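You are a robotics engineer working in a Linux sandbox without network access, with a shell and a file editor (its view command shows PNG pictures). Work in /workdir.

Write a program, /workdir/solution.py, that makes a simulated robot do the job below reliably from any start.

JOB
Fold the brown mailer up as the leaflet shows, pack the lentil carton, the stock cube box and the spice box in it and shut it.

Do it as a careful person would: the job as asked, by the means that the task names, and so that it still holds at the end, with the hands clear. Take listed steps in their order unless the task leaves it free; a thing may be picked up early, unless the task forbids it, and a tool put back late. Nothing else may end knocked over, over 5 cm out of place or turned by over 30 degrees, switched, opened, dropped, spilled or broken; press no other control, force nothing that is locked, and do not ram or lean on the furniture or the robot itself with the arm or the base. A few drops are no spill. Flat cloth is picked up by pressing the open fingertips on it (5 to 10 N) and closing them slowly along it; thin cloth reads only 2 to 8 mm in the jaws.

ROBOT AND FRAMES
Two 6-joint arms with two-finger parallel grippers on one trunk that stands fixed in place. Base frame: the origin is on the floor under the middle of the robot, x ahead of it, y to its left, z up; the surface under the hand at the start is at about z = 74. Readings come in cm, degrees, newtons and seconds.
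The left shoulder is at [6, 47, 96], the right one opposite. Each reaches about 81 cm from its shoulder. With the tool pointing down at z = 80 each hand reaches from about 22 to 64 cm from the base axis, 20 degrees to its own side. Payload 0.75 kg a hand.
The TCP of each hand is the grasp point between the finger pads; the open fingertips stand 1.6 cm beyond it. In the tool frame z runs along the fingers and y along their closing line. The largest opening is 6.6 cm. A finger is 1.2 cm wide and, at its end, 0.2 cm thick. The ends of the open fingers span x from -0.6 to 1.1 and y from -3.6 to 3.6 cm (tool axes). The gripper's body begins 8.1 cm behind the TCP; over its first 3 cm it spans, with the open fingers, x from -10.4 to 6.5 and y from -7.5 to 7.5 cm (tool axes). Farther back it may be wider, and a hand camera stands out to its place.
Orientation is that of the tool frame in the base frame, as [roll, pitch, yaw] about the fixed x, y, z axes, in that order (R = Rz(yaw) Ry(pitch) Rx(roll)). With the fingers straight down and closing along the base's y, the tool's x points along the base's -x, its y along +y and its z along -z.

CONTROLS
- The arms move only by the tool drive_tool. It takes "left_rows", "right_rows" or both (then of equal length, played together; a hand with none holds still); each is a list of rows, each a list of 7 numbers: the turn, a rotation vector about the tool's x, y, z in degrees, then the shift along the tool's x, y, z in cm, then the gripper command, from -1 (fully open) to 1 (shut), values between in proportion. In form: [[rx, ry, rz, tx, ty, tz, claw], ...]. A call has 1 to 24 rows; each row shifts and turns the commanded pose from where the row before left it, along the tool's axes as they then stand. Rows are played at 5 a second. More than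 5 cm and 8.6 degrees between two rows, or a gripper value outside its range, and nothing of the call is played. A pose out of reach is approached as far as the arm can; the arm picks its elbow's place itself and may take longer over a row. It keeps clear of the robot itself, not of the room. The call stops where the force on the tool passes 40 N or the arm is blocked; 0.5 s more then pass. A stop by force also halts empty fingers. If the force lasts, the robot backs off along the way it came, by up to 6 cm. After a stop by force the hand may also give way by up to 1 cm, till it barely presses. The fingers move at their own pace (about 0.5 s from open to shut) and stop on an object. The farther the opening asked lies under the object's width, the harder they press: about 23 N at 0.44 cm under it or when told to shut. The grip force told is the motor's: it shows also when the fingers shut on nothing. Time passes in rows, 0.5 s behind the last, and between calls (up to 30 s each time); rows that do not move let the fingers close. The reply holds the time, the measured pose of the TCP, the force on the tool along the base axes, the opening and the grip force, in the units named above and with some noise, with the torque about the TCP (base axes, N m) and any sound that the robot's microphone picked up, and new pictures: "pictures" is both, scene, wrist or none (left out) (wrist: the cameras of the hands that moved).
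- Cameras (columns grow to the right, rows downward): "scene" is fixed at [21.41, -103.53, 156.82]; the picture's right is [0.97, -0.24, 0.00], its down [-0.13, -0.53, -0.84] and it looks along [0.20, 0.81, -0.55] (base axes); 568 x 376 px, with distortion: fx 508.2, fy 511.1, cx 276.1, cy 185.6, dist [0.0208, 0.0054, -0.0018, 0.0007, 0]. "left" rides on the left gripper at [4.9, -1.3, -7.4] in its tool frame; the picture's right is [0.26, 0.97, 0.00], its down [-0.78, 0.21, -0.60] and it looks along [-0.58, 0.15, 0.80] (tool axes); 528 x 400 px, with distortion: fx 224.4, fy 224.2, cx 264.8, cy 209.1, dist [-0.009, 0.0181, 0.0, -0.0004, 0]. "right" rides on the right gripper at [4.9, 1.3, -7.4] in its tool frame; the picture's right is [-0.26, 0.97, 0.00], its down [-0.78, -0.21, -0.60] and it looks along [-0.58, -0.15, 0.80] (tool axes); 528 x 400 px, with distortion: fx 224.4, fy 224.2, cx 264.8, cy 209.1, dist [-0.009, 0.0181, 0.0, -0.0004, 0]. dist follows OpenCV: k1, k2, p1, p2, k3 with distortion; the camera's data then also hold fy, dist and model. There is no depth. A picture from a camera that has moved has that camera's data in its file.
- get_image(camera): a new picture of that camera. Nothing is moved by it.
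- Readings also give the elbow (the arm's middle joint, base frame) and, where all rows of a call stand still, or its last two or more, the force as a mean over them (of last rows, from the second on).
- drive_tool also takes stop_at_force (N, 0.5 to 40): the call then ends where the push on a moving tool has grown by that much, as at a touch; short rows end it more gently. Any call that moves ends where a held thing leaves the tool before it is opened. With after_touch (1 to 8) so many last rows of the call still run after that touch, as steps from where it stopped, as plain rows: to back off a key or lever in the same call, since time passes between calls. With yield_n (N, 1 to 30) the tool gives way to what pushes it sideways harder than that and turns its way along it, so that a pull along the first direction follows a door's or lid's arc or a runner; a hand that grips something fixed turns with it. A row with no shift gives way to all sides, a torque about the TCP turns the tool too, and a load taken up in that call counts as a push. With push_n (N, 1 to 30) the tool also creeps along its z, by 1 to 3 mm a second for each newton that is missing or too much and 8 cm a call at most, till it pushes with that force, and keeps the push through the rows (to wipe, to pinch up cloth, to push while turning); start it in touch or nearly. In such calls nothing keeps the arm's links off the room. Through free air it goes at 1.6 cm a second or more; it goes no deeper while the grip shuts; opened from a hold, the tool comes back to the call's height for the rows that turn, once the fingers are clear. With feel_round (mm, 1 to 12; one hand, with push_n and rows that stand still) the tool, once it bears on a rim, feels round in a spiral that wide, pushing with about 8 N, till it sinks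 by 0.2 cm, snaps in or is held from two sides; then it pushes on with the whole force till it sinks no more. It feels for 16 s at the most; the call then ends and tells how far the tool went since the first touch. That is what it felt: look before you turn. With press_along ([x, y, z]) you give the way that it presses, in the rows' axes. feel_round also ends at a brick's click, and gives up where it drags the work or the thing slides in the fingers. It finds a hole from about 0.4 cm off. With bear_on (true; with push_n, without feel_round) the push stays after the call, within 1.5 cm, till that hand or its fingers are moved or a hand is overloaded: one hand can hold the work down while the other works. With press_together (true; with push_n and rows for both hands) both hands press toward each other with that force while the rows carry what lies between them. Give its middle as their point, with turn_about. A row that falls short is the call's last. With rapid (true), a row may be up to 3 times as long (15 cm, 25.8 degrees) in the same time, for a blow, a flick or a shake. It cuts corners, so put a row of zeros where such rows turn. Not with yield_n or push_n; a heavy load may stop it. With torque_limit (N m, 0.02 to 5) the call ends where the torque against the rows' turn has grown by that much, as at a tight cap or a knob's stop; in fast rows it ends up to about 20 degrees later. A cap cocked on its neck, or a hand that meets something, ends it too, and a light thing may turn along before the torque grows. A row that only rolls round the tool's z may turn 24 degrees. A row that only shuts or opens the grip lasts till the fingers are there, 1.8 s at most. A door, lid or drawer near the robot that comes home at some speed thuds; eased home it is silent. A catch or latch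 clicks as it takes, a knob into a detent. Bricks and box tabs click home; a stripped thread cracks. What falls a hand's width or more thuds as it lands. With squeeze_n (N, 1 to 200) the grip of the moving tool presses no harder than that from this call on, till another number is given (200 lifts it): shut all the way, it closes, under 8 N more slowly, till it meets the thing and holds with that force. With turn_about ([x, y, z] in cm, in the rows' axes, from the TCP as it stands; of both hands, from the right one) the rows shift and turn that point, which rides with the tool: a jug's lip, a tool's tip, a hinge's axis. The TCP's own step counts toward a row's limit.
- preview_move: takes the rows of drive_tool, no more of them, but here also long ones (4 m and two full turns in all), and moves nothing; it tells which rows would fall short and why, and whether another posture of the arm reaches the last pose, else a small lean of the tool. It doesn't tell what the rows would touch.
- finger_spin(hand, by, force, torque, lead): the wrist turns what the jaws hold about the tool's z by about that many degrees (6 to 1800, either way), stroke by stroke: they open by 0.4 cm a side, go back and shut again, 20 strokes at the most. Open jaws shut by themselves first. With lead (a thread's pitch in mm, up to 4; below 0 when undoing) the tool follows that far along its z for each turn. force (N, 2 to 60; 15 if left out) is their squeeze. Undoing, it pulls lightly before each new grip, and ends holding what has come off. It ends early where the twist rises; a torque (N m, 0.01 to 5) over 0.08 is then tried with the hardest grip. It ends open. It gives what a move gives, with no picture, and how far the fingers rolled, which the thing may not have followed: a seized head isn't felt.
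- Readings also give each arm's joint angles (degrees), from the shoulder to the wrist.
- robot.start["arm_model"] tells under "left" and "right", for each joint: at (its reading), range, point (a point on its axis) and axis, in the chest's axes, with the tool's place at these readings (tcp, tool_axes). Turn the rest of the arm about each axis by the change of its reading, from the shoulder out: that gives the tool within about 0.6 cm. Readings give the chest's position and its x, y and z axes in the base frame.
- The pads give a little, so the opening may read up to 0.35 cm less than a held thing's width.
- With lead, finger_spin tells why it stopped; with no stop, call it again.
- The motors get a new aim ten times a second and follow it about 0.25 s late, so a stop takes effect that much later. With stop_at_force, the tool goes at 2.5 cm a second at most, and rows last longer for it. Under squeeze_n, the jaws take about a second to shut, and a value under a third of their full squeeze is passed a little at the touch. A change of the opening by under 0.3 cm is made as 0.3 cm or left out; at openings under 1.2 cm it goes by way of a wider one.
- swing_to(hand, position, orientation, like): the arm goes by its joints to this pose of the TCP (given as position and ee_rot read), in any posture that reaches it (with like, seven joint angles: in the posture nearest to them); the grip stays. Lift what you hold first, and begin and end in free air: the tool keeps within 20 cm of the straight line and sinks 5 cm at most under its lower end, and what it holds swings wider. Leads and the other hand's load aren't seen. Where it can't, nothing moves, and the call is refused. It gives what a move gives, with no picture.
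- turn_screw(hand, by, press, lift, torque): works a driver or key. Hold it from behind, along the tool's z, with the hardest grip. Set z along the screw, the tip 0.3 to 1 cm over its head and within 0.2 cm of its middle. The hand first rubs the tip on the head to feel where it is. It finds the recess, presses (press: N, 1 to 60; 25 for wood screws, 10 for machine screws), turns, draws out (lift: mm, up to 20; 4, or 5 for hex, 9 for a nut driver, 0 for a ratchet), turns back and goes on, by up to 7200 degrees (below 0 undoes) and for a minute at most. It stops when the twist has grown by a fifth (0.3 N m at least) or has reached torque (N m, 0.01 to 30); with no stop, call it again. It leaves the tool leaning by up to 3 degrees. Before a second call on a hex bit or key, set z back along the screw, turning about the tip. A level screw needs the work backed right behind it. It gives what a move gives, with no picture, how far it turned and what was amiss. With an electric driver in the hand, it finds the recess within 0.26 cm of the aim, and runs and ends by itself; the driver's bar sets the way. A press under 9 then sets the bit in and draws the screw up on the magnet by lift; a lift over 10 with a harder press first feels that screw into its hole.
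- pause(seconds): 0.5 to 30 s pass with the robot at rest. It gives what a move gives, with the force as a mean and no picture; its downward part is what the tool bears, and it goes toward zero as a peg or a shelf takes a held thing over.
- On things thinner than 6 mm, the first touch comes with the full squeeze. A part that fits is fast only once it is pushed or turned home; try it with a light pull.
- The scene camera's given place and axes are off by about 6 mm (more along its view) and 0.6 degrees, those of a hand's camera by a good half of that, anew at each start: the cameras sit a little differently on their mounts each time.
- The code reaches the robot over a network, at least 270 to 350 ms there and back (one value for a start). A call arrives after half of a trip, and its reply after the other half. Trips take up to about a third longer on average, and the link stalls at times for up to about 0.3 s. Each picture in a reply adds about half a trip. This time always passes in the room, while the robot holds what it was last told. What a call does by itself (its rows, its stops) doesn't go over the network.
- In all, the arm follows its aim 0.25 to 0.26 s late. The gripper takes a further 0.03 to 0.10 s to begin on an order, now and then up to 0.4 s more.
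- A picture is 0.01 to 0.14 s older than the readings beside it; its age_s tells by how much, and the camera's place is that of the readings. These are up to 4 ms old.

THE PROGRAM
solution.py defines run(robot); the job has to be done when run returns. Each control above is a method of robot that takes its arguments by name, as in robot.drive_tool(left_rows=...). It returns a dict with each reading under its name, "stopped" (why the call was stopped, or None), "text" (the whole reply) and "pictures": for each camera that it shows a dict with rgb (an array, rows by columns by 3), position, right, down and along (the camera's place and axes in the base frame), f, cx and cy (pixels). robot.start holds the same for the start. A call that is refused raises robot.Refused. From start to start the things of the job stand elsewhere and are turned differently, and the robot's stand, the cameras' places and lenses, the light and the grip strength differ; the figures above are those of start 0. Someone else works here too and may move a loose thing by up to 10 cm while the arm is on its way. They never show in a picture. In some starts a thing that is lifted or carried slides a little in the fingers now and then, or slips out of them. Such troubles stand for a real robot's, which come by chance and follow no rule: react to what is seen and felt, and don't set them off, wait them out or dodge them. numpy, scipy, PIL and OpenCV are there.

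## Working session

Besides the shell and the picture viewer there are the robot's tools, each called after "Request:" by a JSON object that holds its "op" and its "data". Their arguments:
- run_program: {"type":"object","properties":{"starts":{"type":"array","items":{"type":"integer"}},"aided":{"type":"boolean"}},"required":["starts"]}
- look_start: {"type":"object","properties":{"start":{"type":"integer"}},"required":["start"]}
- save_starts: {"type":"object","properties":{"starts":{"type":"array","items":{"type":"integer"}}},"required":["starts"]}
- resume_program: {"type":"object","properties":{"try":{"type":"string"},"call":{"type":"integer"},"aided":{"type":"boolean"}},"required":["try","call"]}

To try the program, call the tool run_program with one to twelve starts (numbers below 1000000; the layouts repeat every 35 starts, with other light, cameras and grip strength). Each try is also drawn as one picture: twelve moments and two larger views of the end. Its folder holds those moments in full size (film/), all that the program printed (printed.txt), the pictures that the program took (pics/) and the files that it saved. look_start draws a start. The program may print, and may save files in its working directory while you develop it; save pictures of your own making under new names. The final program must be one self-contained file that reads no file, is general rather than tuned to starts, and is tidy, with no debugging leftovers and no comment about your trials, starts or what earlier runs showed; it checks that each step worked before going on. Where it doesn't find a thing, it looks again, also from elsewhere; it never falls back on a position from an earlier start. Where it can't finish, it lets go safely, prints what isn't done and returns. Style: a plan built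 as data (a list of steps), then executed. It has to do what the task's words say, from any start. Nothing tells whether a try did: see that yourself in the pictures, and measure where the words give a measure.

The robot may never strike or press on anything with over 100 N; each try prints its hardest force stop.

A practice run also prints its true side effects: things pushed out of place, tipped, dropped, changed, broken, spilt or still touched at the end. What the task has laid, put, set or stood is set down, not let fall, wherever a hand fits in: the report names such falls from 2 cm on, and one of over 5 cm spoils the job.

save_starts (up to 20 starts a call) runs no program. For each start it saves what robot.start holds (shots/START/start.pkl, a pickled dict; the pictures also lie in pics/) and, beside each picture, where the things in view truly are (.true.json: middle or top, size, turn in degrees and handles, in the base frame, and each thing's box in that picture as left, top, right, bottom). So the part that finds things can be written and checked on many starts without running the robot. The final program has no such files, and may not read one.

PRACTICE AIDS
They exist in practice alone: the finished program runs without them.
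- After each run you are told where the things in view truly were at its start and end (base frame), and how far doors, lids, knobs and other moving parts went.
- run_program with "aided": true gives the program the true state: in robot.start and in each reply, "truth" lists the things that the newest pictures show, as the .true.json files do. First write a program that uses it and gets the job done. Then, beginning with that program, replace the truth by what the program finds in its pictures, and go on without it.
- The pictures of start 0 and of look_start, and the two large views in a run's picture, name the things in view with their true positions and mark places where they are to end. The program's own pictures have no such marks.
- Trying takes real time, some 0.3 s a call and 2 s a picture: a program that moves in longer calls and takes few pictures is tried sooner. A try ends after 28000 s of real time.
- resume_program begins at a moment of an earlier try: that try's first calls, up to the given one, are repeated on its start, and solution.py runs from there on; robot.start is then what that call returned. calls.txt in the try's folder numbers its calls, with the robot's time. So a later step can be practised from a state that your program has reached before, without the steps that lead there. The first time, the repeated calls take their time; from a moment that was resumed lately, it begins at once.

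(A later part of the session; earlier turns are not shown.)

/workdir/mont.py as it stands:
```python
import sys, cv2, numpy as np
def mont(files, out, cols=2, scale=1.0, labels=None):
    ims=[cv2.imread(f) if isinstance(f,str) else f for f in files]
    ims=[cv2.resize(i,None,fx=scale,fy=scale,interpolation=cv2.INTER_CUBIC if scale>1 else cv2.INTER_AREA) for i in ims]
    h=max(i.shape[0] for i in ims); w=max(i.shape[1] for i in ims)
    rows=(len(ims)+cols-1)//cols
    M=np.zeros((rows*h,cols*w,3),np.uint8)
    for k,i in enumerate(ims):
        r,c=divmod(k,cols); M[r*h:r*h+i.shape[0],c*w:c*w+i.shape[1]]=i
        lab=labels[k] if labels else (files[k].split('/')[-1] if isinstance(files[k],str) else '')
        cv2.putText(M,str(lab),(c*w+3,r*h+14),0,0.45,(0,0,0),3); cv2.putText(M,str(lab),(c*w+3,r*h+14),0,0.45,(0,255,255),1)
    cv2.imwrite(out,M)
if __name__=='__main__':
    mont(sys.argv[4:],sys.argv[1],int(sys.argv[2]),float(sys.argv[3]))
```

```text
truly, at the start (base frame, cm): brown mailer middle [30.9, -0.6, 74.1], turned -79.0 degrees; lentil carton middle [46.3, 28.6, 74.9], turned -111.0 degrees; brown mailer inside top [31.3, -0.5, 74.3], turned -79.0 degrees; stock cube box middle [55.2, 19.3, 74.9], turned -80.0 degrees; spice box middle [45.4, -19.6, 74.9], turned -68.0 degrees; brown mailer right outer wall middle [33.3, -13.2, 74.1], turned to -0.0 degrees (shut 90.0, open 0.0); brown mailer right back ear middle [41.7, -10.9, 74.1], turned to 0.0 degrees (shut 90.0, open 0.0); brown mailer right wall top middle [33.9, -16.3, 74.1], turned to 0.0 degrees (shut 90.0, open 0.0); brown mailer back wall middle [39.6, 1.0, 74.1], turned to -0.0 degrees (shut 90.0, open 0.0); brown mailer right inner wall middle [34.5, -19.5, 74.1], turned to 0.0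 degrees (shut 90.0, open 0.0); brown mailer right front ear middle [24.7, -14.1, 74.1], turned to -0.0 degrees (shut 90.0, open 0.0); brown mailer front wall middle [22.3, -2.2, 74.1], turned to 0.0 degrees (shut 90.0, open 0.0); brown mailer right lid wing middle [50.2, -8.0, 74.1], turned to 0.0 degrees (shut 90.0, open 0.0); brown mailer lid middle [48.1, 2.6, 74.1], turned to -0.0 degrees (shut 90.0, open 0.0); brown mailer left lid wing middle [46.2, 13.3, 74.1], turned to 0.0 degrees (shut 90.0, open 0.0); brown mailer left outer wall middle [28.6, 11.9, 74.1], turned to -0.0 degrees (shut 90.0, open 0.0)
truly, at the end (base frame, cm): brown mailer left wall top middle [38.8, 11.2, 80.0], turned to 88.1 degrees (shut 90.0, open 0.0); brown mailer right wall top middle [38.9, -7.8, 80.0], turned to 81.4 degrees (shut 90.0, open 0.0); brown mailer left outer wall middle [38.8, 11.5, 77.1], turned to 89.5 degrees (shut 90.0, open 0.0); brown mailer right outer wall middle [38.9, -8.2, 77.1], turned to 89.6 degrees (shut 90.0, open 0.0); brown mailer left inner wall middle [38.8, 10.8, 77.1], turned to 91.2 degrees (shut 90.0, open 0.0); brown mailer right inner wall middle [38.9, -7.5, 77.2], turned to 97.8 degrees (shut 90.0, open 0.0); brown mailer left lid wing middle [38.8, 10.3, 77.6], turned to 93.0 degrees (shut 90.0, open 0.0); brown mailer right lid wing middle [38.9, -6.8, 77.6], turned to 95.8 degrees (shut 90.0, open 0.0); eight-sided hub middle [26.0, -38.5, 77.9], turned -90.0 degrees; brown mailer lid middle [38.9, 1.7, 79.7], turned to 91.0 degrees (shut 90.0, open 0.0); brown mailer front wall middle [32.9, 1.7, 77.0], turned to 89.1 degrees (shut 90.0, open 0.0); brown mailer tuck flap middle [33.2, 1.7, 76.9], turned to 88.6 degrees (shut 90.0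, open 0.0); marble foot middle [40.0, -38.5, 76.7], turned -90.0 degrees; brown mailer back wall middle [44.7, 1.7, 77.1], turned to 91.3 degrees (shut 90.0, open 0.0); yoghurt maker cover middle [34.2, 56.0, 79.6], turned 180.0 degrees; square post middle [54.5, -43.0, 75.2], turned -98.0 degrees
truly, parts that move: brown mailer right outer wall turns from 90 (shut) to 0 (open) degrees: -0 at the start, -0.2 to 90.5 on the way, 89.6 at the end; brown mailer right back ear turns from 90 (shut) to 0 (open) degrees: 0 at the start, -15.6 to 161.7 on the way, 89.5 at the end; brown mailer right wall top turns from 90 (shut) to 0 (open) degrees: 0 at the start, -0.1 to 98.8 on the way, 81.4 at the end; brown mailer back wall turns from 90 (shut) to 0 (open) degrees: -0 at the start, -0 to 148.9 on the way, 91.3 at the end; brown mailer right inner wall turns from 90 (shut) to 0 (open) degrees: 0 at the start, 0 to 109.1 on the way, 97.8 at the end; brown mailer right front ear turns from 90 (shut) to 0 (open) degrees: -0 at the start, -36.5 to 157 on the way, 89.5 at the end; brown mailer front wall turns from 90 (shut) to 0 (open) degrees: 0 at the start, 0 to 149 on the way, 89.1 at the end; brown mailer right lid wing turns from 90 (shut) to 0 (open) degrees: 0 at the start, -1.6 to 166.1 on the way, 95.8 at the end
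The mailer is folded, packed and shut.

start 1043: the program ran to its end; ended at 1381 s after 671 calls; force stops 0; side effects: none; picture: runs/091_start1043/film.png
truly, at the start (base frame, cm): brown mailer middle [33.1, 6.9, 74.1], turned -109.0 degrees; lentil carton middle [43.2, 32.8, 74.9], turned -73.0 degrees; brown mailer inside top [33.4, 6.8, 74.3], turned -109.0 degrees; stock cube box middle [54.7, 22.4, 74.9], turned -110.0 degrees; spice box middle [61.4, -12.6, 74.9], turned -73.0 degrees; brown mailer left inner wall middle [39.2, 25.1, 74.1], turned to 0.0 degrees (shut 90.0, open 0.0); brown mailer left wall top middle [38.1, 22.1, 74.1], turned to 0.0 degrees (shut 90.0, open 0.0); brown mailer left outer wall middle [37.1, 19.0, 74.1], turned to -0.0 degrees (shut 90.0, open 0.0); brown mailer right back ear middle [37.4, -7.3, 74.1], turned to 0.0 degrees (shut 90.0, open 0.0); brown mailer right outer wall middle [29.0, -5.1, 74.1], turned to -0.0 degrees (shut 90.0, open 0.0); brown mailer right wall top middle [28.0, -8.2, 74.1], turned to 0.0 degrees (shut 90.0, open 0.0); brown mailer left back ear middle [45.1, 15.7, 74.1], turned to 0.0 degrees (shut 90.0, open 0.0); brown mailer left front ear middle [28.7, 21.2, 74.1], turned to -0.0 degrees (shut 90.0, open 0.0); brown mailer right inner wall middle [26.9, -11.2, 74.1], turned to 0.0 degrees (shut 90.0, open 0.0); brown mailer right lid wing middle [46.3, -8.9, 74.1], turned to 0.0 degrees (shut 90.0, open 0.0); brown mailer back wall middle [41.4, 4.1, 74.1], turned to -0.0 degrees (shut 90.0, open 0.0)
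truly, at the end (base frame, cm): brown mailer right wall top middle [38.8, -8.3, 80.0], turned to 81.6 degrees (shut 90.0, open 0.0); brown mailer left wall top middle [38.6, 10.7, 80.0], turned to 82.8 degrees (shut 90.0, open 0.0); brown mailer right outer wall middle [38.8, -8.6, 77.1], turned to 89.6 degrees (shut 90.0, open 0.0); brown mailer left outer wall middle [38.6, 11.1, 77.1], turned to 89.6 degrees (shut 90.0, open 0.0); brown mailer right inner wall middle [38.8, -7.9, 77.2], turned to 97.6 degrees (shut 90.0, open 0.0); brown mailer right lid wing middle [38.8, -7.1, 77.6], turned to 99.9 degrees (shut 90.0, open 0.0); brown mailer left inner wall middle [38.6, 10.3, 77.2], turned to 96.5 degrees (shut 90.0, open 0.0); brown mailer left lid wing middle [38.6, 9.8, 77.6], turned to 94.1 degrees (shut 90.0, open 0.0); eight-sided hub middle [26.0, -38.5, 77.9], turned -90.0 degrees; brown mailer lid middle [38.7, 1.2, 79.7], turned to 91.1 degrees (shut 90.0, open 0.0); brown mailer front wall middle [32.7, 1.1, 77.0], turned to 89.2 degrees (shut 90.0, open 0.0); brown mailer tuck flap middle [33.0, 1.1, 76.9], turned to 88.5 degrees (shut 90.0, open 0.0); marble foot middle [40.0, -38.5, 76.7], turned -90.0 degrees; brown mailer back wall middle [44.5, 1.3, 77.1], turned to 91.2 degrees (shut 90.0, open 0.0); yoghurt maker cover middle [34.2, 56.0, 79.6], turned 180.0 degrees; square post middle [54.5, -43.0, 75.2], turned -98.0 degrees
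truly, parts that move: brown mailer left inner wall turns from 90 (shut) to 0 (open) degrees: 0 at the start, -0.3 to 109.4 on the way, 96.5 at the end; brown mailer left wall top turns from 90 (shut) to 0 (open) degrees: 0 at the start, -0.1 to 98.8 on the way, 82.8 at the end; brown mailer left outer wall turns from 90 (shut) to 0 (open) degrees: -0 at the start, -0.2 to 90.6 on the way, 89.6 at the end; brown mailer right back ear turns from 90 (shut) to 0 (open) degrees: 0 at the start, -15 to 163 on the way, 89.5 at the end; brown mailer right outer wall turns from 90 (shut) to 0 (open) degrees: -0 at the start, -0.2 to 90.5 on the way, 89.6 at the end; brown mailer right wall top turns from 90 (shut) to 0 (open) degrees: 0 at the start, -0.2 to 98.8 on the way, 81.6 at the end; brown mailer left back ear turns from 90 (shut) to 0 (open) degrees: 0 at the start, -37.9 to 161.5 on the way, 89.5 at the end; brown mailer left front ear turns from 90 (shut) to 0 (open) degrees: -0 at the start, -30.2 to 161.8 on the way, 89.5 at the end
The mailer is folded, packed and shut.

start 1044: the program ran to its end; ended at 1318 s after 678 calls; force stops 0; side effects: none; picture: runs/091_start1044/film.png
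truly, at the start (base frame, cm): brown mailer middle [34.7, 2.4, 74.1], turned -95.0 degrees; lentil carton middle [42.7, 31.7, 74.9], turned -101.0 degrees; brown mailer inside top [35.1, 2.4, 74.3], turned -95.0 degrees; stock cube box middle [48.9, 19.6, 74.9], turned -114.0 degrees; spice box middle [56.3, -22.9, 74.9], turned -73.0 degrees; brown mailer right outer wall middle [33.6, -10.3, 74.1], turned to -0.0 degrees (shut 90.0, open 0.0); brown mailer right wall top middle [33.3, -13.5, 74.1], turned to 0.0 degrees (shut 90.0, open 0.0); brown mailer right back ear middle [42.3, -10.4, 74.1], turned to 0.0 degrees (shut 90.0, open 0.0); brown mailer right inner wall middle [33.1, -16.7, 74.1], turned to 0.0 degrees (shut 90.0, open 0.0); brown mailer right front ear middle [25.0, -8.9, 74.1], turned to -0.0 degrees (shut 90.0, open 0.0); brown mailer left inner wall middle [36.3, 21.5, 74.1], turned to 0.0 degrees (shut 90.0, open 0.0); brown mailer left wall top middle [36.0, 18.3, 74.1], turned to 0.0 degrees (shut 90.0, open 0.0); brown mailer back wall middle [43.5, 1.7, 74.1], turned to -0.0 degrees (shut 90.0, open 0.0); brown mailer front wall middle [25.9, 3.1, 74.1], turned to 0.0 degrees (shut 90.0, open 0.0); brown mailer left outer wall middle [35.7, 15.1, 74.1], turned to -0.0 degrees (shut 90.0, open 0.0); brown mailer right lid wing middle [51.3, -9.8, 74.1], turned to 0.0 degrees (shut 90.0, open 0.0)
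truly, at the end (base frame, cm): brown mailer right wall top middle [38.1, -8.4, 80.0], turned to 83.0 degrees (shut 90.0, open 0.0); brown mailer left wall top middle [39.3, 10.6, 79.9], turned to 93.2 degrees (shut 90.0, open 0.0); brown mailer right outer wall middle [38.1, -8.7, 77.1], turned to 89.6 degrees (shut 90.0, open 0.0); brown mailer right lid wing middle [38.1, -7.5, 77.8], turned to 93.2 degrees (shut 90.0, open 0.0); brown mailer right inner wall middle [38.1, -8.0, 77.2], turned to 96.2 degrees (shut 90.0, open 0.0); brown mailer left outer wall middle [39.4, 10.9, 77.1], turned to 89.5 degrees (shut 90.0, open 0.0); brown mailer left lid wing middle [39.2, 9.6, 77.8], turned to 93.7 degrees (shut 90.0, open 0.0); brown mailer left inner wall middle [39.3, 10.2, 77.1], turned to 86.1 degrees (shut 90.0, open 0.0); eight-sided hub middle [26.0, -38.5, 77.9], turned -90.0 degrees; brown mailer lid middle [38.8, 1.1, 79.9], turned to 89.2 degrees (shut 90.0, open 0.0); brown mailer tuck flap middle [33.1, 1.5, 77.3], turned to 90.4 degrees (shut 90.0, open 0.0); brown mailer front wall middle [32.8, 1.5, 77.0], turned to 89.1 degrees (shut 90.0, open 0.0); marble foot middle [40.0, -38.5, 76.7], turned -90.0 degrees; brown mailer back wall middle [44.6, 0.7, 77.1], turned to 91.3 degrees (shut 90.0, open 0.0); yoghurt maker cover middle [34.2, 56.0, 79.6], turned 180.0 degrees; square post middle [54.5, -43.0, 75.2], turned -98.0 degrees
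truly, parts that move: brown mailer right outer wall turns from 90 (shut) to 0 (open) degrees: -0 at the start, -0.2 to 90.5 on the way, 89.6 at the end; brown mailer right wall top turns from 90 (shut) to 0 (open) degrees: 0 at the start, 0 to 98.7 on the way, 83 at the end; brown mailer right back ear turns from 90 (shut) to 0 (open) degrees: 0 at the start, -14.9 to 160.5 on the way, 89.5 at the end; brown mailer right inner wall turns from 90 (shut) to 0 (open) degrees: 0 at the start, 0 to 109.7 on the way, 96.2 at the end; brown mailer right front ear turns from 90 (shut) to 0 (open) degrees: -0 at the start, -35.5 to 163.1 on the way, 89.5 at the end; brown mailer left inner wall turns from 90 (shut) to 0 (open) degrees: 0 at the start, 0 to 110.4 on the way, 86.1 at the end; brown mailer left wall top turns from 90 (shut) to 0 (open) degrees: 0 at the start, -0.1 to 98.8 on the way, 93.2 at the end; brown mailer back wall turns from 90 (shut) to 0 (open) degrees: -0 at the start, -0 to 148.8 on the way, 91.3 at the end
The mailer is folded, packed and shut.

start 1045: the program ran to its end; ended at 1331 s after 639 calls; force stops 0; side effects: none; picture: runs/091_start1045/film.png
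truly, at the start (base frame, cm): brown mailer middle [30.8, 0.0, 74.1], turned -113.0 degrees; lentil carton middle [42.0, 25.5, 74.9], turned -116.0 degrees; brown mailer inside top [31.1, -0.2, 74.3], turned -113.0 degrees; stock cube box middle [54.9, 18.8, 74.9], turned -66.0 degrees; spice box middle [52.2, -23.8, 74.9], turned -127.0 degrees; brown mailer right outer wall middle [25.8, -11.7, 74.1], turned to -0.0 degrees (shut 90.0, open 0.0); brown mailer right wall top middle [24.5, -14.7, 74.1], turned to 0.0 degrees (shut 90.0, open 0.0); brown mailer right back ear middle [34.0, -14.5, 74.1], turned to 0.0 degrees (shut 90.0, open 0.0); brown mailer right front ear middle [18.0, -7.7, 74.1], turned to -0.0 degrees (shut 90.0, open 0.0); brown mailer right inner wall middle [23.2, -17.6, 74.1], turned to 0.0 degrees (shut 90.0, open 0.0); brown mailer back wall middle [38.9, -3.5, 74.1], turned to -0.0 degrees (shut 90.0, open 0.0); brown mailer front wall middle [22.7, 3.5, 74.1], turned to 0.0 degrees (shut 90.0, open 0.0); brown mailer right lid wing middle [42.7, -16.9, 74.1], turned to 0.0 degrees (shut 90.0, open 0.0); brown mailer lid middle [46.8, -6.9, 74.1], turned to -0.0 degrees (shut 90.0, open 0.0); brown mailer left outer wall middle [35.8, 11.7, 74.1], turned to -0.0 degrees (shut 90.0, open 0.0); brown mailer left back ear middle [43.5, 7.7, 74.1], turned to 0.0 degrees (shut 90.0, open 0.0)
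truly, at the end (base frame, cm): brown mailer right wall top middle [39.3, -8.2, 80.0], turned to 82.8 degrees (shut 90.0, open 0.0); brown mailer left wall top middle [39.5, 10.8, 80.0], turned to 89.3 degrees (shut 90.0, open 0.0); brown mailer right outer wall middle [39.3, -8.6, 77.1], turned to 89.6 degrees (shut 90.0, open 0.0); brown mailer left outer wall middle [39.5, 11.1, 77.1], turned to 89.5 degrees (shut 90.0, open 0.0); brown mailer right inner wall middle [39.3, -7.9, 77.2], turned to 96.4 degrees (shut 90.0, open 0.0); brown mailer right lid wing middle [39.3, -7.2, 77.6], turned to 96.2 degrees (shut 90.0, open 0.0); brown mailer left inner wall middle [39.5, 10.4, 77.1], turned to 90.0 degrees (shut 90.0, open 0.0); brown mailer left lid wing middle [39.5, 9.9, 77.6], turned to 92.8 degrees (shut 90.0, open 0.0); eight-sided hub middle [26.0, -38.5, 77.9], turned -90.0 degrees; brown mailer lid middle [39.4, 1.3, 79.7], turned to 91.0 degrees (shut 90.0, open 0.0); brown mailer front wall middle [33.5, 1.3, 77.0], turned to 89.1 degrees (shut 90.0, open 0.0); brown mailer tuck flap middle [33.8, 1.3, 76.9], turned to 88.6 degrees (shut 90.0, open 0.0); marble foot middle [40.0, -38.5, 76.7], turned -90.0 degrees; brown mailer back wall middle [45.2, 1.3, 77.1], turned to 91.3 degrees (shut 90.0, open 0.0); yoghurt maker cover middle [34.2, 56.0, 79.6], turned 180.0 degrees; square post middle [54.5, -43.0, 75.2], turned -98.0 degrees
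truly, parts that move: brown mailer right outer wall turns from 90 (shut) to 0 (open) degrees: -0 at the start, -0.2 to 90.5 on the way, 89.6 at the end; brown mailer right wall top turns from 90 (shut) to 0 (open) degrees: 0 at the start, -0.1 to 98.7 on the way, 82.8 at the end; brown mailer right back ear turns from 90 (shut) to 0 (open) degrees: 0 at the start, -17.5 to 162.6 on the way, 89.5 at the end; brown mailer right front ear turns from 90 (shut) to 0 (open) degrees: -0 at the start, -36.4 to 160.5 on the way, 89.5 at the end; brown mailer right inner wall turns from 90 (shut) to 0 (open) degrees: 0 at the start, 0 to 109.5 on the way, 96.4 at the end; brown mailer back wall turns from 90 (shut) to 0 (open) degrees: -0 at the start, -0 to 149.6 on the way, 91.3 at the end; brown mailer front wall turns from 90 (shut) to 0 (open) degrees: 0 at the start, 0 to 149.2 on the way, 89.1 at the end; brown mailer right lid wing turns from 90 (shut) to 0 (open) degrees: 0 at the start, -2 to 167 on the way, 96.2 at the end
The mailer is folded, packed and shut.
```

```bash
cd /workdir && P=runs/091_start1038/pics; ls $P/*.png | sed 's/.*\///' | tail -36 | tr '\n' ' '; python3 mont.py v/m.png 5 0.5 $(ls $P/*.png | tail -30)
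```

```text
494_left.png 497_left.png 499_left.png 517_right.png 544_right.png 546_scene.png 549_right.png 554_right.png 561_right.png 563_right.png 565_scene.png 568_right.png 575_right.png 587_right.png 589_right.png 595_right.png 597_right.png 610_right.png 612_right.png 621_scene.png 622_left.png 623_right.png 626_scene.png 627_left.png 628_right.png 631_scene.png 632_left.png 633_right.png 642_scene.png 643_left.png 644_right.png 645_scene.png 648_right.png 650_right.png 661_right.png 663_right.png 
```

View /workdir/v/m.png

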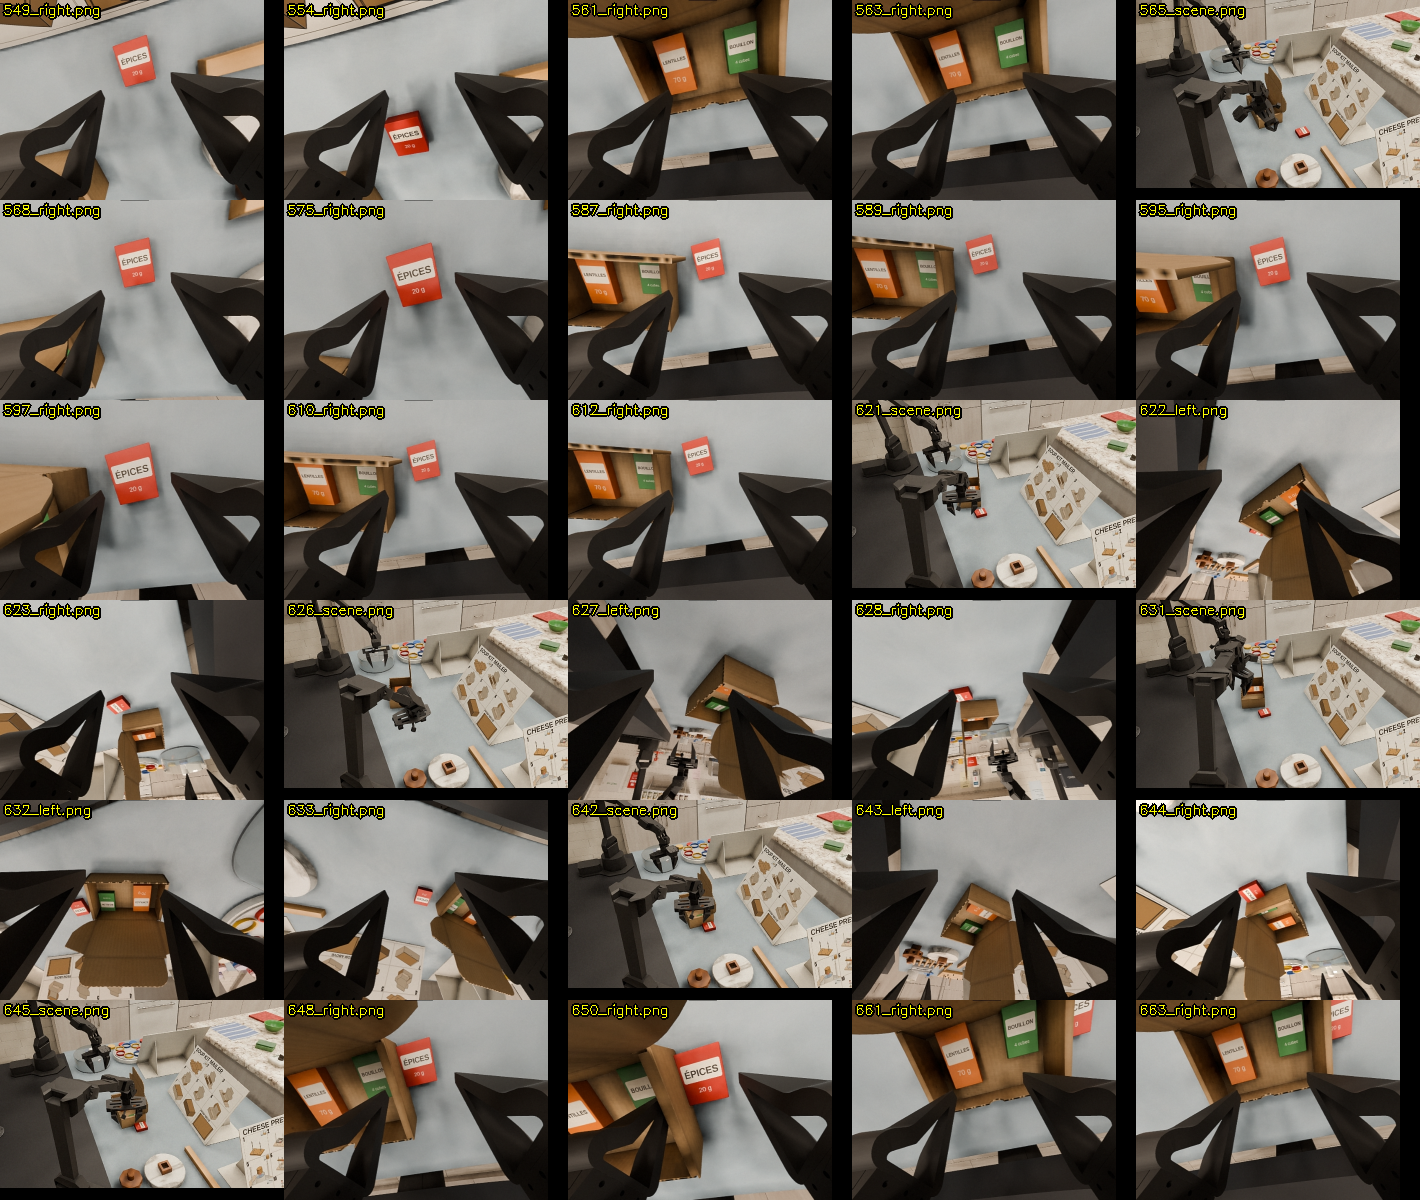

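```bash
cd /workdir; wc -l src/*.py solution.py; cat src/i_goods.py
```

```text
   140 src/a_geom.py
   100 src/b_model.py
   205 src/c_cam.py
   138 src/d_arm.py
   132 src/dev.py
   263 src/e_cell.py
   122 src/f_find.py
   125 src/g_track.py
   289 src/i_goods.py
   417 src/j_fold.py
   171 src/k_plan.py
  1970 solution.py
  4072 total


# ---------------------------------------------------------------- finding the goods

class Good(NamedTuple):
    """A small box: its size and colour, the hand that takes it, where it waits and its y in the mailer."""
    name: str
    length: float
    width: float
    hues: tuple
    saturation: float
    hand: str
    aside: tuple
    slot: float


THICK = 1.8
LENTILS = Good("lentil carton", 9.0, 5.0, (13.5, 24.5), 0.14, "left", (50.5, 36.5, 8), 3.4)
STOCK = Good("stock cube box", 6.5, 4.5, (75, 150), 0.1, "left", (56, 28, 8), -3.65)
SPICE = Good("spice box", 5.5, 4.5, (-15, 13), 0.2, "right", (58.5, -22.5, 0), -0.6)
GOODS = (LENTILS, STOCK, SPICE)


def good_evidence(cell, picture, good):
    """1 where the picture has this good's colour, a little under 0 where it shows something else.

    Orange takes the hue of card in shade, where it is the more vivid, and in glare, where only its place tells.
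    """
    low, high = good.hues
    red, green = picture.rgb[..., 0], picture.rgb[..., 1]
    if good is LENTILS:
        mailer = cv2.dilate(mailer_mask(picture, mailer_rims(cell.box, cell.angles)), np.ones((9, 9), np.uint8))
        high += 4 * picture.saturation + 35 * picture.glare * (1 - mailer)
        high = np.where((red - green > 48) | (red > 135), high, low)
    match = (picture.hue > low) & (picture.hue < high) & (picture.saturation > good.saturation)
    return cv2.GaussianBlur((np.where(match, 1, -0.25) * picture.free).astype(np.float32), (0, 0), 1)


def fit_good(cell, picture, good, guess):
    """The good's place close to this one, and the share of its outline that has its colour."""
    evidence = good_evidence(cell, picture, good)
    corners = [(x * good.length / 2, y * good.width / 2, z) for x in (-1, 1) for y in (-1, 1) for z in (0, THICK)]

    def outline(x):
        return cv2.convexHull(np.round(16 * picture.project(guess.shifted(*x).out(corners))).astype(np.int32))

    def score(x):
        mask = cv2.fillConvexPoly(np.zeros(evidence.shape, np.uint8), outline(x), 1, shift=4)
        return cv2.mean(evidence, mask)[0] * cv2.countNonZero(mask) / area

    area = max(1, cv2.contourArea(outline((0, 0, 0))) / 256)
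    fits = [climb(score, (0, 0, yaw), (1, 1, 8), (1, 0.5, 0.25, 0.12, 0.06)) for yaw in (0, -45, 45, 90)]
    x, share = max(fits, key=lambda fit: fit[1] - (0.0007 * abs(fit[0][2]) if good in cell.goods else 0))
    place = guess.shifted(*x)
    return place.shifted(0, 0, -180 * np.round(place.yaw / 180)), share


def search_good(cell, picture, good):
    """The best match for the good anywhere on the free part of the table."""
    grid, pixels, shown = top_view(picture, TABLE + THICK / 2, 0.5)
    evidence = picture.sample(good_evidence(cell, picture, good), pixels) * shown
    match = cv2.blur(evidence, (9, 9)) - 0.7 * cv2.blur(evidence, (29, 29))
    x, y = grid[..., 0], grid[..., 1]
    match[(x < 20) | (x > 68) | (y > 45) | (y < np.where(x < 48, -27, -40))] = -1
    spot = grid[np.unravel_index(match.argmax(), match.shape)]
    return fit_good(cell, picture, good, on_table(*spot[:2], cell.goods.get(good, Frame()).yaw))


SEARCH_POSES = [((38, -26, 22), (0, 0, 0)), ((28, -33, 22), (0, -15, 0)), ((28, -16, 22), (30, -5, 0))]


def find_good(cell, good):
    """Looks for the good with the scene camera, and then with its hand's camera from several places."""
    hand, fits = cell.hands[good.hand], []
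    for pose in (None, *SEARCH_POSES):
        if pose:
            hand.swing(hand.at(*pose, frame=on_table(0, 0, 0)))
        fits.append(search_good(cell, cell.picture(hand.name if pose else "scene"), good))
        if fits[-1][1] > (0.48 if pose else 0.58):
            break
    place, share = max(fits, key=lambda fit: fit[1])
    if share < 0.3:
        raise Failed(f"the {good.name} is not to be seen")
    cell.goods[good] = place
    return place


# ---------------------------------------------------------------- moving the goods

GRIP = 14  # N
PACKING = (0, 15, 180)  # the posture that keeps the hand clear of the upright lid
OVER_WALLS = 9.0  # a height of the fingertips at which a good clears the walls


def hover(hand, axes, place, back, x=0.0, opening=None):
    """The goal for taking a good that lies there, drawn back along the fingers."""
    return hand.at(vec(x, 0, 0.65) - back * posture(*axes)[:, 2], axes, opening, frame=place)


def take_good(cell, good, axes, low=0.0):
    """Comes down on the good, watching that it stays where it is, and grips it across its width."""
    hand, place = cell.hands[good.hand], cell.goods[good]
    if good not in cell.inside:
        hand.swing(hover(hand, axes, place, 12))
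    for back in (7, 2.5):
        hand.go(hover(hand, axes, place, back, opening=WIDEST), settle=0.2)
        seen, share = fit_good(cell, cell.picture(hand.name), good, place)
        if share < 0.3 or np.linalg.norm(seen.p - place.p) > (3 if back > 3 else 1.5):
            raise Failed(f"the {good.name} is no longer where it was")
        place = cell.goods[good] = seen
    opening = min(WIDEST, good.width + 1.3)
    hand.go(hover(hand, axes, place, 2, opening=opening), settle=0.15)
    hand.go(hover(hand, axes, place.nudged([0, 0, low, 0, 0, 0]), 0)._replace(pace=0.7), settle=0.15)
    hand.go(hand.here(opening=0), squeeze_n=GRIP)
    if abs(hand.arm.width - good.width + 0.1) > 0.45:
        raise Failed(f"the {good.name} is not between the fingers")
    hand.holds = good


def put_good(cell, good, axes, place, low=0.0, opening=1.2):
    """Lowers the good till it rests there, lets go and lifts the fingers clear of it."""
    hand = cell.hands[good.hand]

    def over(height, **more):
        return hand.at((0, 0, 0.65 + low + height), axes, frame=place, **more)
    hand.go(over(2.3, pace=1.5), settle=0.12, carrying=True)
    hand.go(over(0.5, pace=0.6), over(-0.1, pace=0.3), carrying=True)
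    hand.go(hand.here(opening=min(WIDEST, good.width + opening)), squeeze_n=200)
    cell.goods[good], hand.holds = place, None
    hand.go(over(2.5, pace=1), over(OVER_WALLS))


def set_aside(cell, good):
    """Moves the good out of the room that the folding takes."""
    hand, aside = cell.hands[good.hand], on_table(*good.aside)
    place = find_good(cell, good)
    if near(place, aside, 2.0, 15):
        return

    def margin(choice):
        skew, lean = choice
        poses = [hover(hand, (heading, lean, 0), spot, back) for heading, spot in ((skew, place), (0, aside))
                 for back in (0, 7)]
        return min(20 - 0.1 * abs(lean - 14) - 0.7 * abs(skew), *(hand.arm.margin(pose.tip) for pose in poses))
    skew, lean = max(((skew, lean) for skew in (0, 15, -15) for lean in (0, 8, 15, 22, 30, 38, 44)), key=margin)
    if margin((skew, lean)) < 1:
        raise Failed(f"the {good.name} is out of reach")
    take_good(cell, good, (skew, lean, 0))
    hand.go(hand.here(2.8 * Z, pace=1), hand.at((0, 0, 3.4), (0, lean, 0), frame=aside), carrying=True)
    put_good(cell, good, (0, lean, 0), aside)


def is_aside(cell, good):
    make_ready(cell.hands[good.hand])
    return near(find_good(cell, good), on_table(*good.aside), 2.5, 20)


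# ---------------------------------------------------------------- packing

GAP = (2.3, -3.5)  # the y to which the inner sides of the first two goods are pushed
OUTSIDE = ((-5, -24, 15), PACKING)


def slot(cell, y):
    return cell.box @ Frame((0.4, y, CARD))


def corners_in_box(cell, good):
    corners = [(x * good.length / 2, y * good.width / 2, 0) for x in (-1, 1) for y in (-1, 1)]
    return cell.box.into(cell.goods[good].out(corners))


def gap_sides(cell):
    return corners_in_box(cell, LENTILS)[:, 1].min(), corners_in_box(cell, STOCK)[:, 1].max()


def way_in(hand):
    """The way in over the mailer's side, clear of the lid."""
    return [hand.at((-1, y, OVER_WALLS + 0.6), PACKING) for y in (-24, -10)]


def enter(hand):
    if not hand.is_over_box:
        hand.swing(hand.at(*OUTSIDE))
        hand.go(*way_in(hand))


def leave(hand):
    if hand.is_over_box:
        hand.go(*reversed(way_in(hand)), hand.at(*OUTSIDE))


def look_inside(cell, goods):
    """Finds these goods in the mailer from above, and tells whether they are all there."""
    hand = cell.hands["right"]
    leave(hand.other)
    enter(hand)
    for spot in ((-1.5, 0, 11), (-3, -1.5, 12.5)):
        hand.go(hand.at(spot, PACKING, WIDEST))
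        picture = cell.picture(hand.name)
        box, _, share = fine_fit([picture], rough_fit([picture], cell.box, cell.angles, {})[0], cell.angles, {}, {})
        if share > 0.3:
            cell.box = box
        fits = {good: max((fit_good(cell, picture, good, slot(cell, y)) for y in (-5, 0, 5)), key=lambda fit: fit[1])
                for good in goods}
        cell.inside = [good for good, (_, share) in fits.items() if share > 0.3]
        cell.goods.update({good: fits[good][0] for good in cell.inside})
        if len(cell.inside) == len(goods):
            break
    leave(hand)
    return len(cell.inside) == len(goods)


def can_carry_in(hand, place):
    """Whether the hand can take a good from there into the mailer without its wrist's roll meeting the end stop."""
    tips = [goal.tip for goal in (hover(hand, PACKING, place, 0), hover(hand, PACKING, place, 12), *way_in(hand))]
    return min(map(hand.arm.margin, tips)) > 3 and np.ptp([hand.arm.posture_for(tip)[5] for tip in tips]) < 90


def pack(cell, good):
    """Lays the good on the mailer's floor; the last one goes into the gap between the others."""
    hand, place, low, opening = cell.hands[good.hand], slot(cell, good.slot), 0.0, 0.9
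    if good is SPICE:
        place, low, opening = slot(cell, np.mean(gap_sides(cell))), 0.4, 0.45
    if good in cell.inside:
        enter(hand)
        take_good(cell, good, PACKING, low)
        route = [hand.at((-0.6, 0, OVER_WALLS), PACKING, pace=1, frame=cell.goods[good])]
    else:
        if not can_carry_in(hand, find_good(cell, good)):
            set_aside(cell, good)
        take_good(cell, good, PACKING, low)
        route = [hand.here(2.8 * Z, pace=1), *way_in(hand)]
    hand.go(*route, hand.at((-0.6, 0, OVER_WALLS), PACKING, frame=place), carrying=True)
    put_good(cell, good, PACKING, place, low + 0.3 * (good is SPICE), opening)


def is_packed(cell, good):
    """Whether the good lies on the floor near its place, clear of where the flap comes down."""
    if not look_inside(cell, GOODS[:GOODS.index(good) + 1]):
        return False
    corners = corners_in_box(cell, good)
    return (abs(corners[:, :2] - (0.4, 0)) < (5.6, 9.2)).all() and abs(corners[:, 1].mean() - good.slot) < 2.2


def make_gap(cell):
    """Pushes the two goods in the mailer toward its sides with the shut fingers."""
    hand, middle = cell.hands["right"], np.mean(gap_sides(cell))
    enter(hand)
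    hand.other.go(*press_rim(hand.other, 12, lean=55))
    hand.go(hand.at((0.7, middle, OVER_WALLS), PACKING, 0), hand.at((0.7, middle, 3), PACKING), settle=0.15)
    hand.go(hand.at((0.7, middle, 0.8), PACKING, pace=0.7))
    for good, side, edge in zip(GOODS, (1, -1), GAP):
        def beside(y, **more):
            return hand.at((corners_in_box(cell, good)[:, 0].mean() + 0.35, y, 0.8), (6.5 * side, *PACKING[1:]), **more)
        hand.go(beside(middle, pace=0.7), beside(edge - 0.77 * side, pace=0.25), settle=0.1)
    hand.go(hand.at((0.7, SPICE.slot, 0.8), PACKING, pace=0.7), hand.at((0.7, SPICE.slot, OVER_WALLS), PACKING))
    hand.other.go(*leave_rim(hand.other))


def has_gap(cell):
    return look_inside(cell, (LENTILS, STOCK)) and np.subtract(*gap_sides(cell)) > SPICE.width + 0.6


def in_way_of_wings(cell):
    """The goods that lie where a wing comes down, each with the y of its outer edge."""
    edges = {good: abs(corners_in_box(cell, good)[:, 1]).max() for good in (LENTILS, STOCK)}
    return {good: edge for good, edge in edges.items() if edge > 7.55}


def close_up(cell):
    """Pushes those goods in from the side wall, with the hand astride it."""
    for good, edge in in_way_of_wings(cell).items():
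        hand = cell.hands["left" if good is LENTILS else "right"]
        x, gap = corners_in_box(cell, good)[:, 0].mean() + 0.35, edge / 2 + 4.6

        def astride(y, z, pace=2.5):
            return hand.at((x, -y, z), (6.5, *PACKING[1:]), 5, pace, finger=Y)
        hand.other.go(*press_rim(hand.other, 12))
        hand.swing(hand.at(*OUTSIDE))
        hand.go(astride(7.9, OVER_WALLS), astride(7.9, 4.5), astride(gap, 2.9), settle=0.12)
        hand.go(astride(gap, 0.9, 0.4), astride(7.7, 0.9, 0.15), settle=0.1)
        hand.go(astride(8.1, 2.9, 0.5), astride(8.1, OVER_WALLS))
        hand.other.go(*leave_rim(hand.other))
        leave(hand)


def has_room_for_wings(cell):
    return look_inside(cell, GOODS) and not in_way_of_wings(cell)
```

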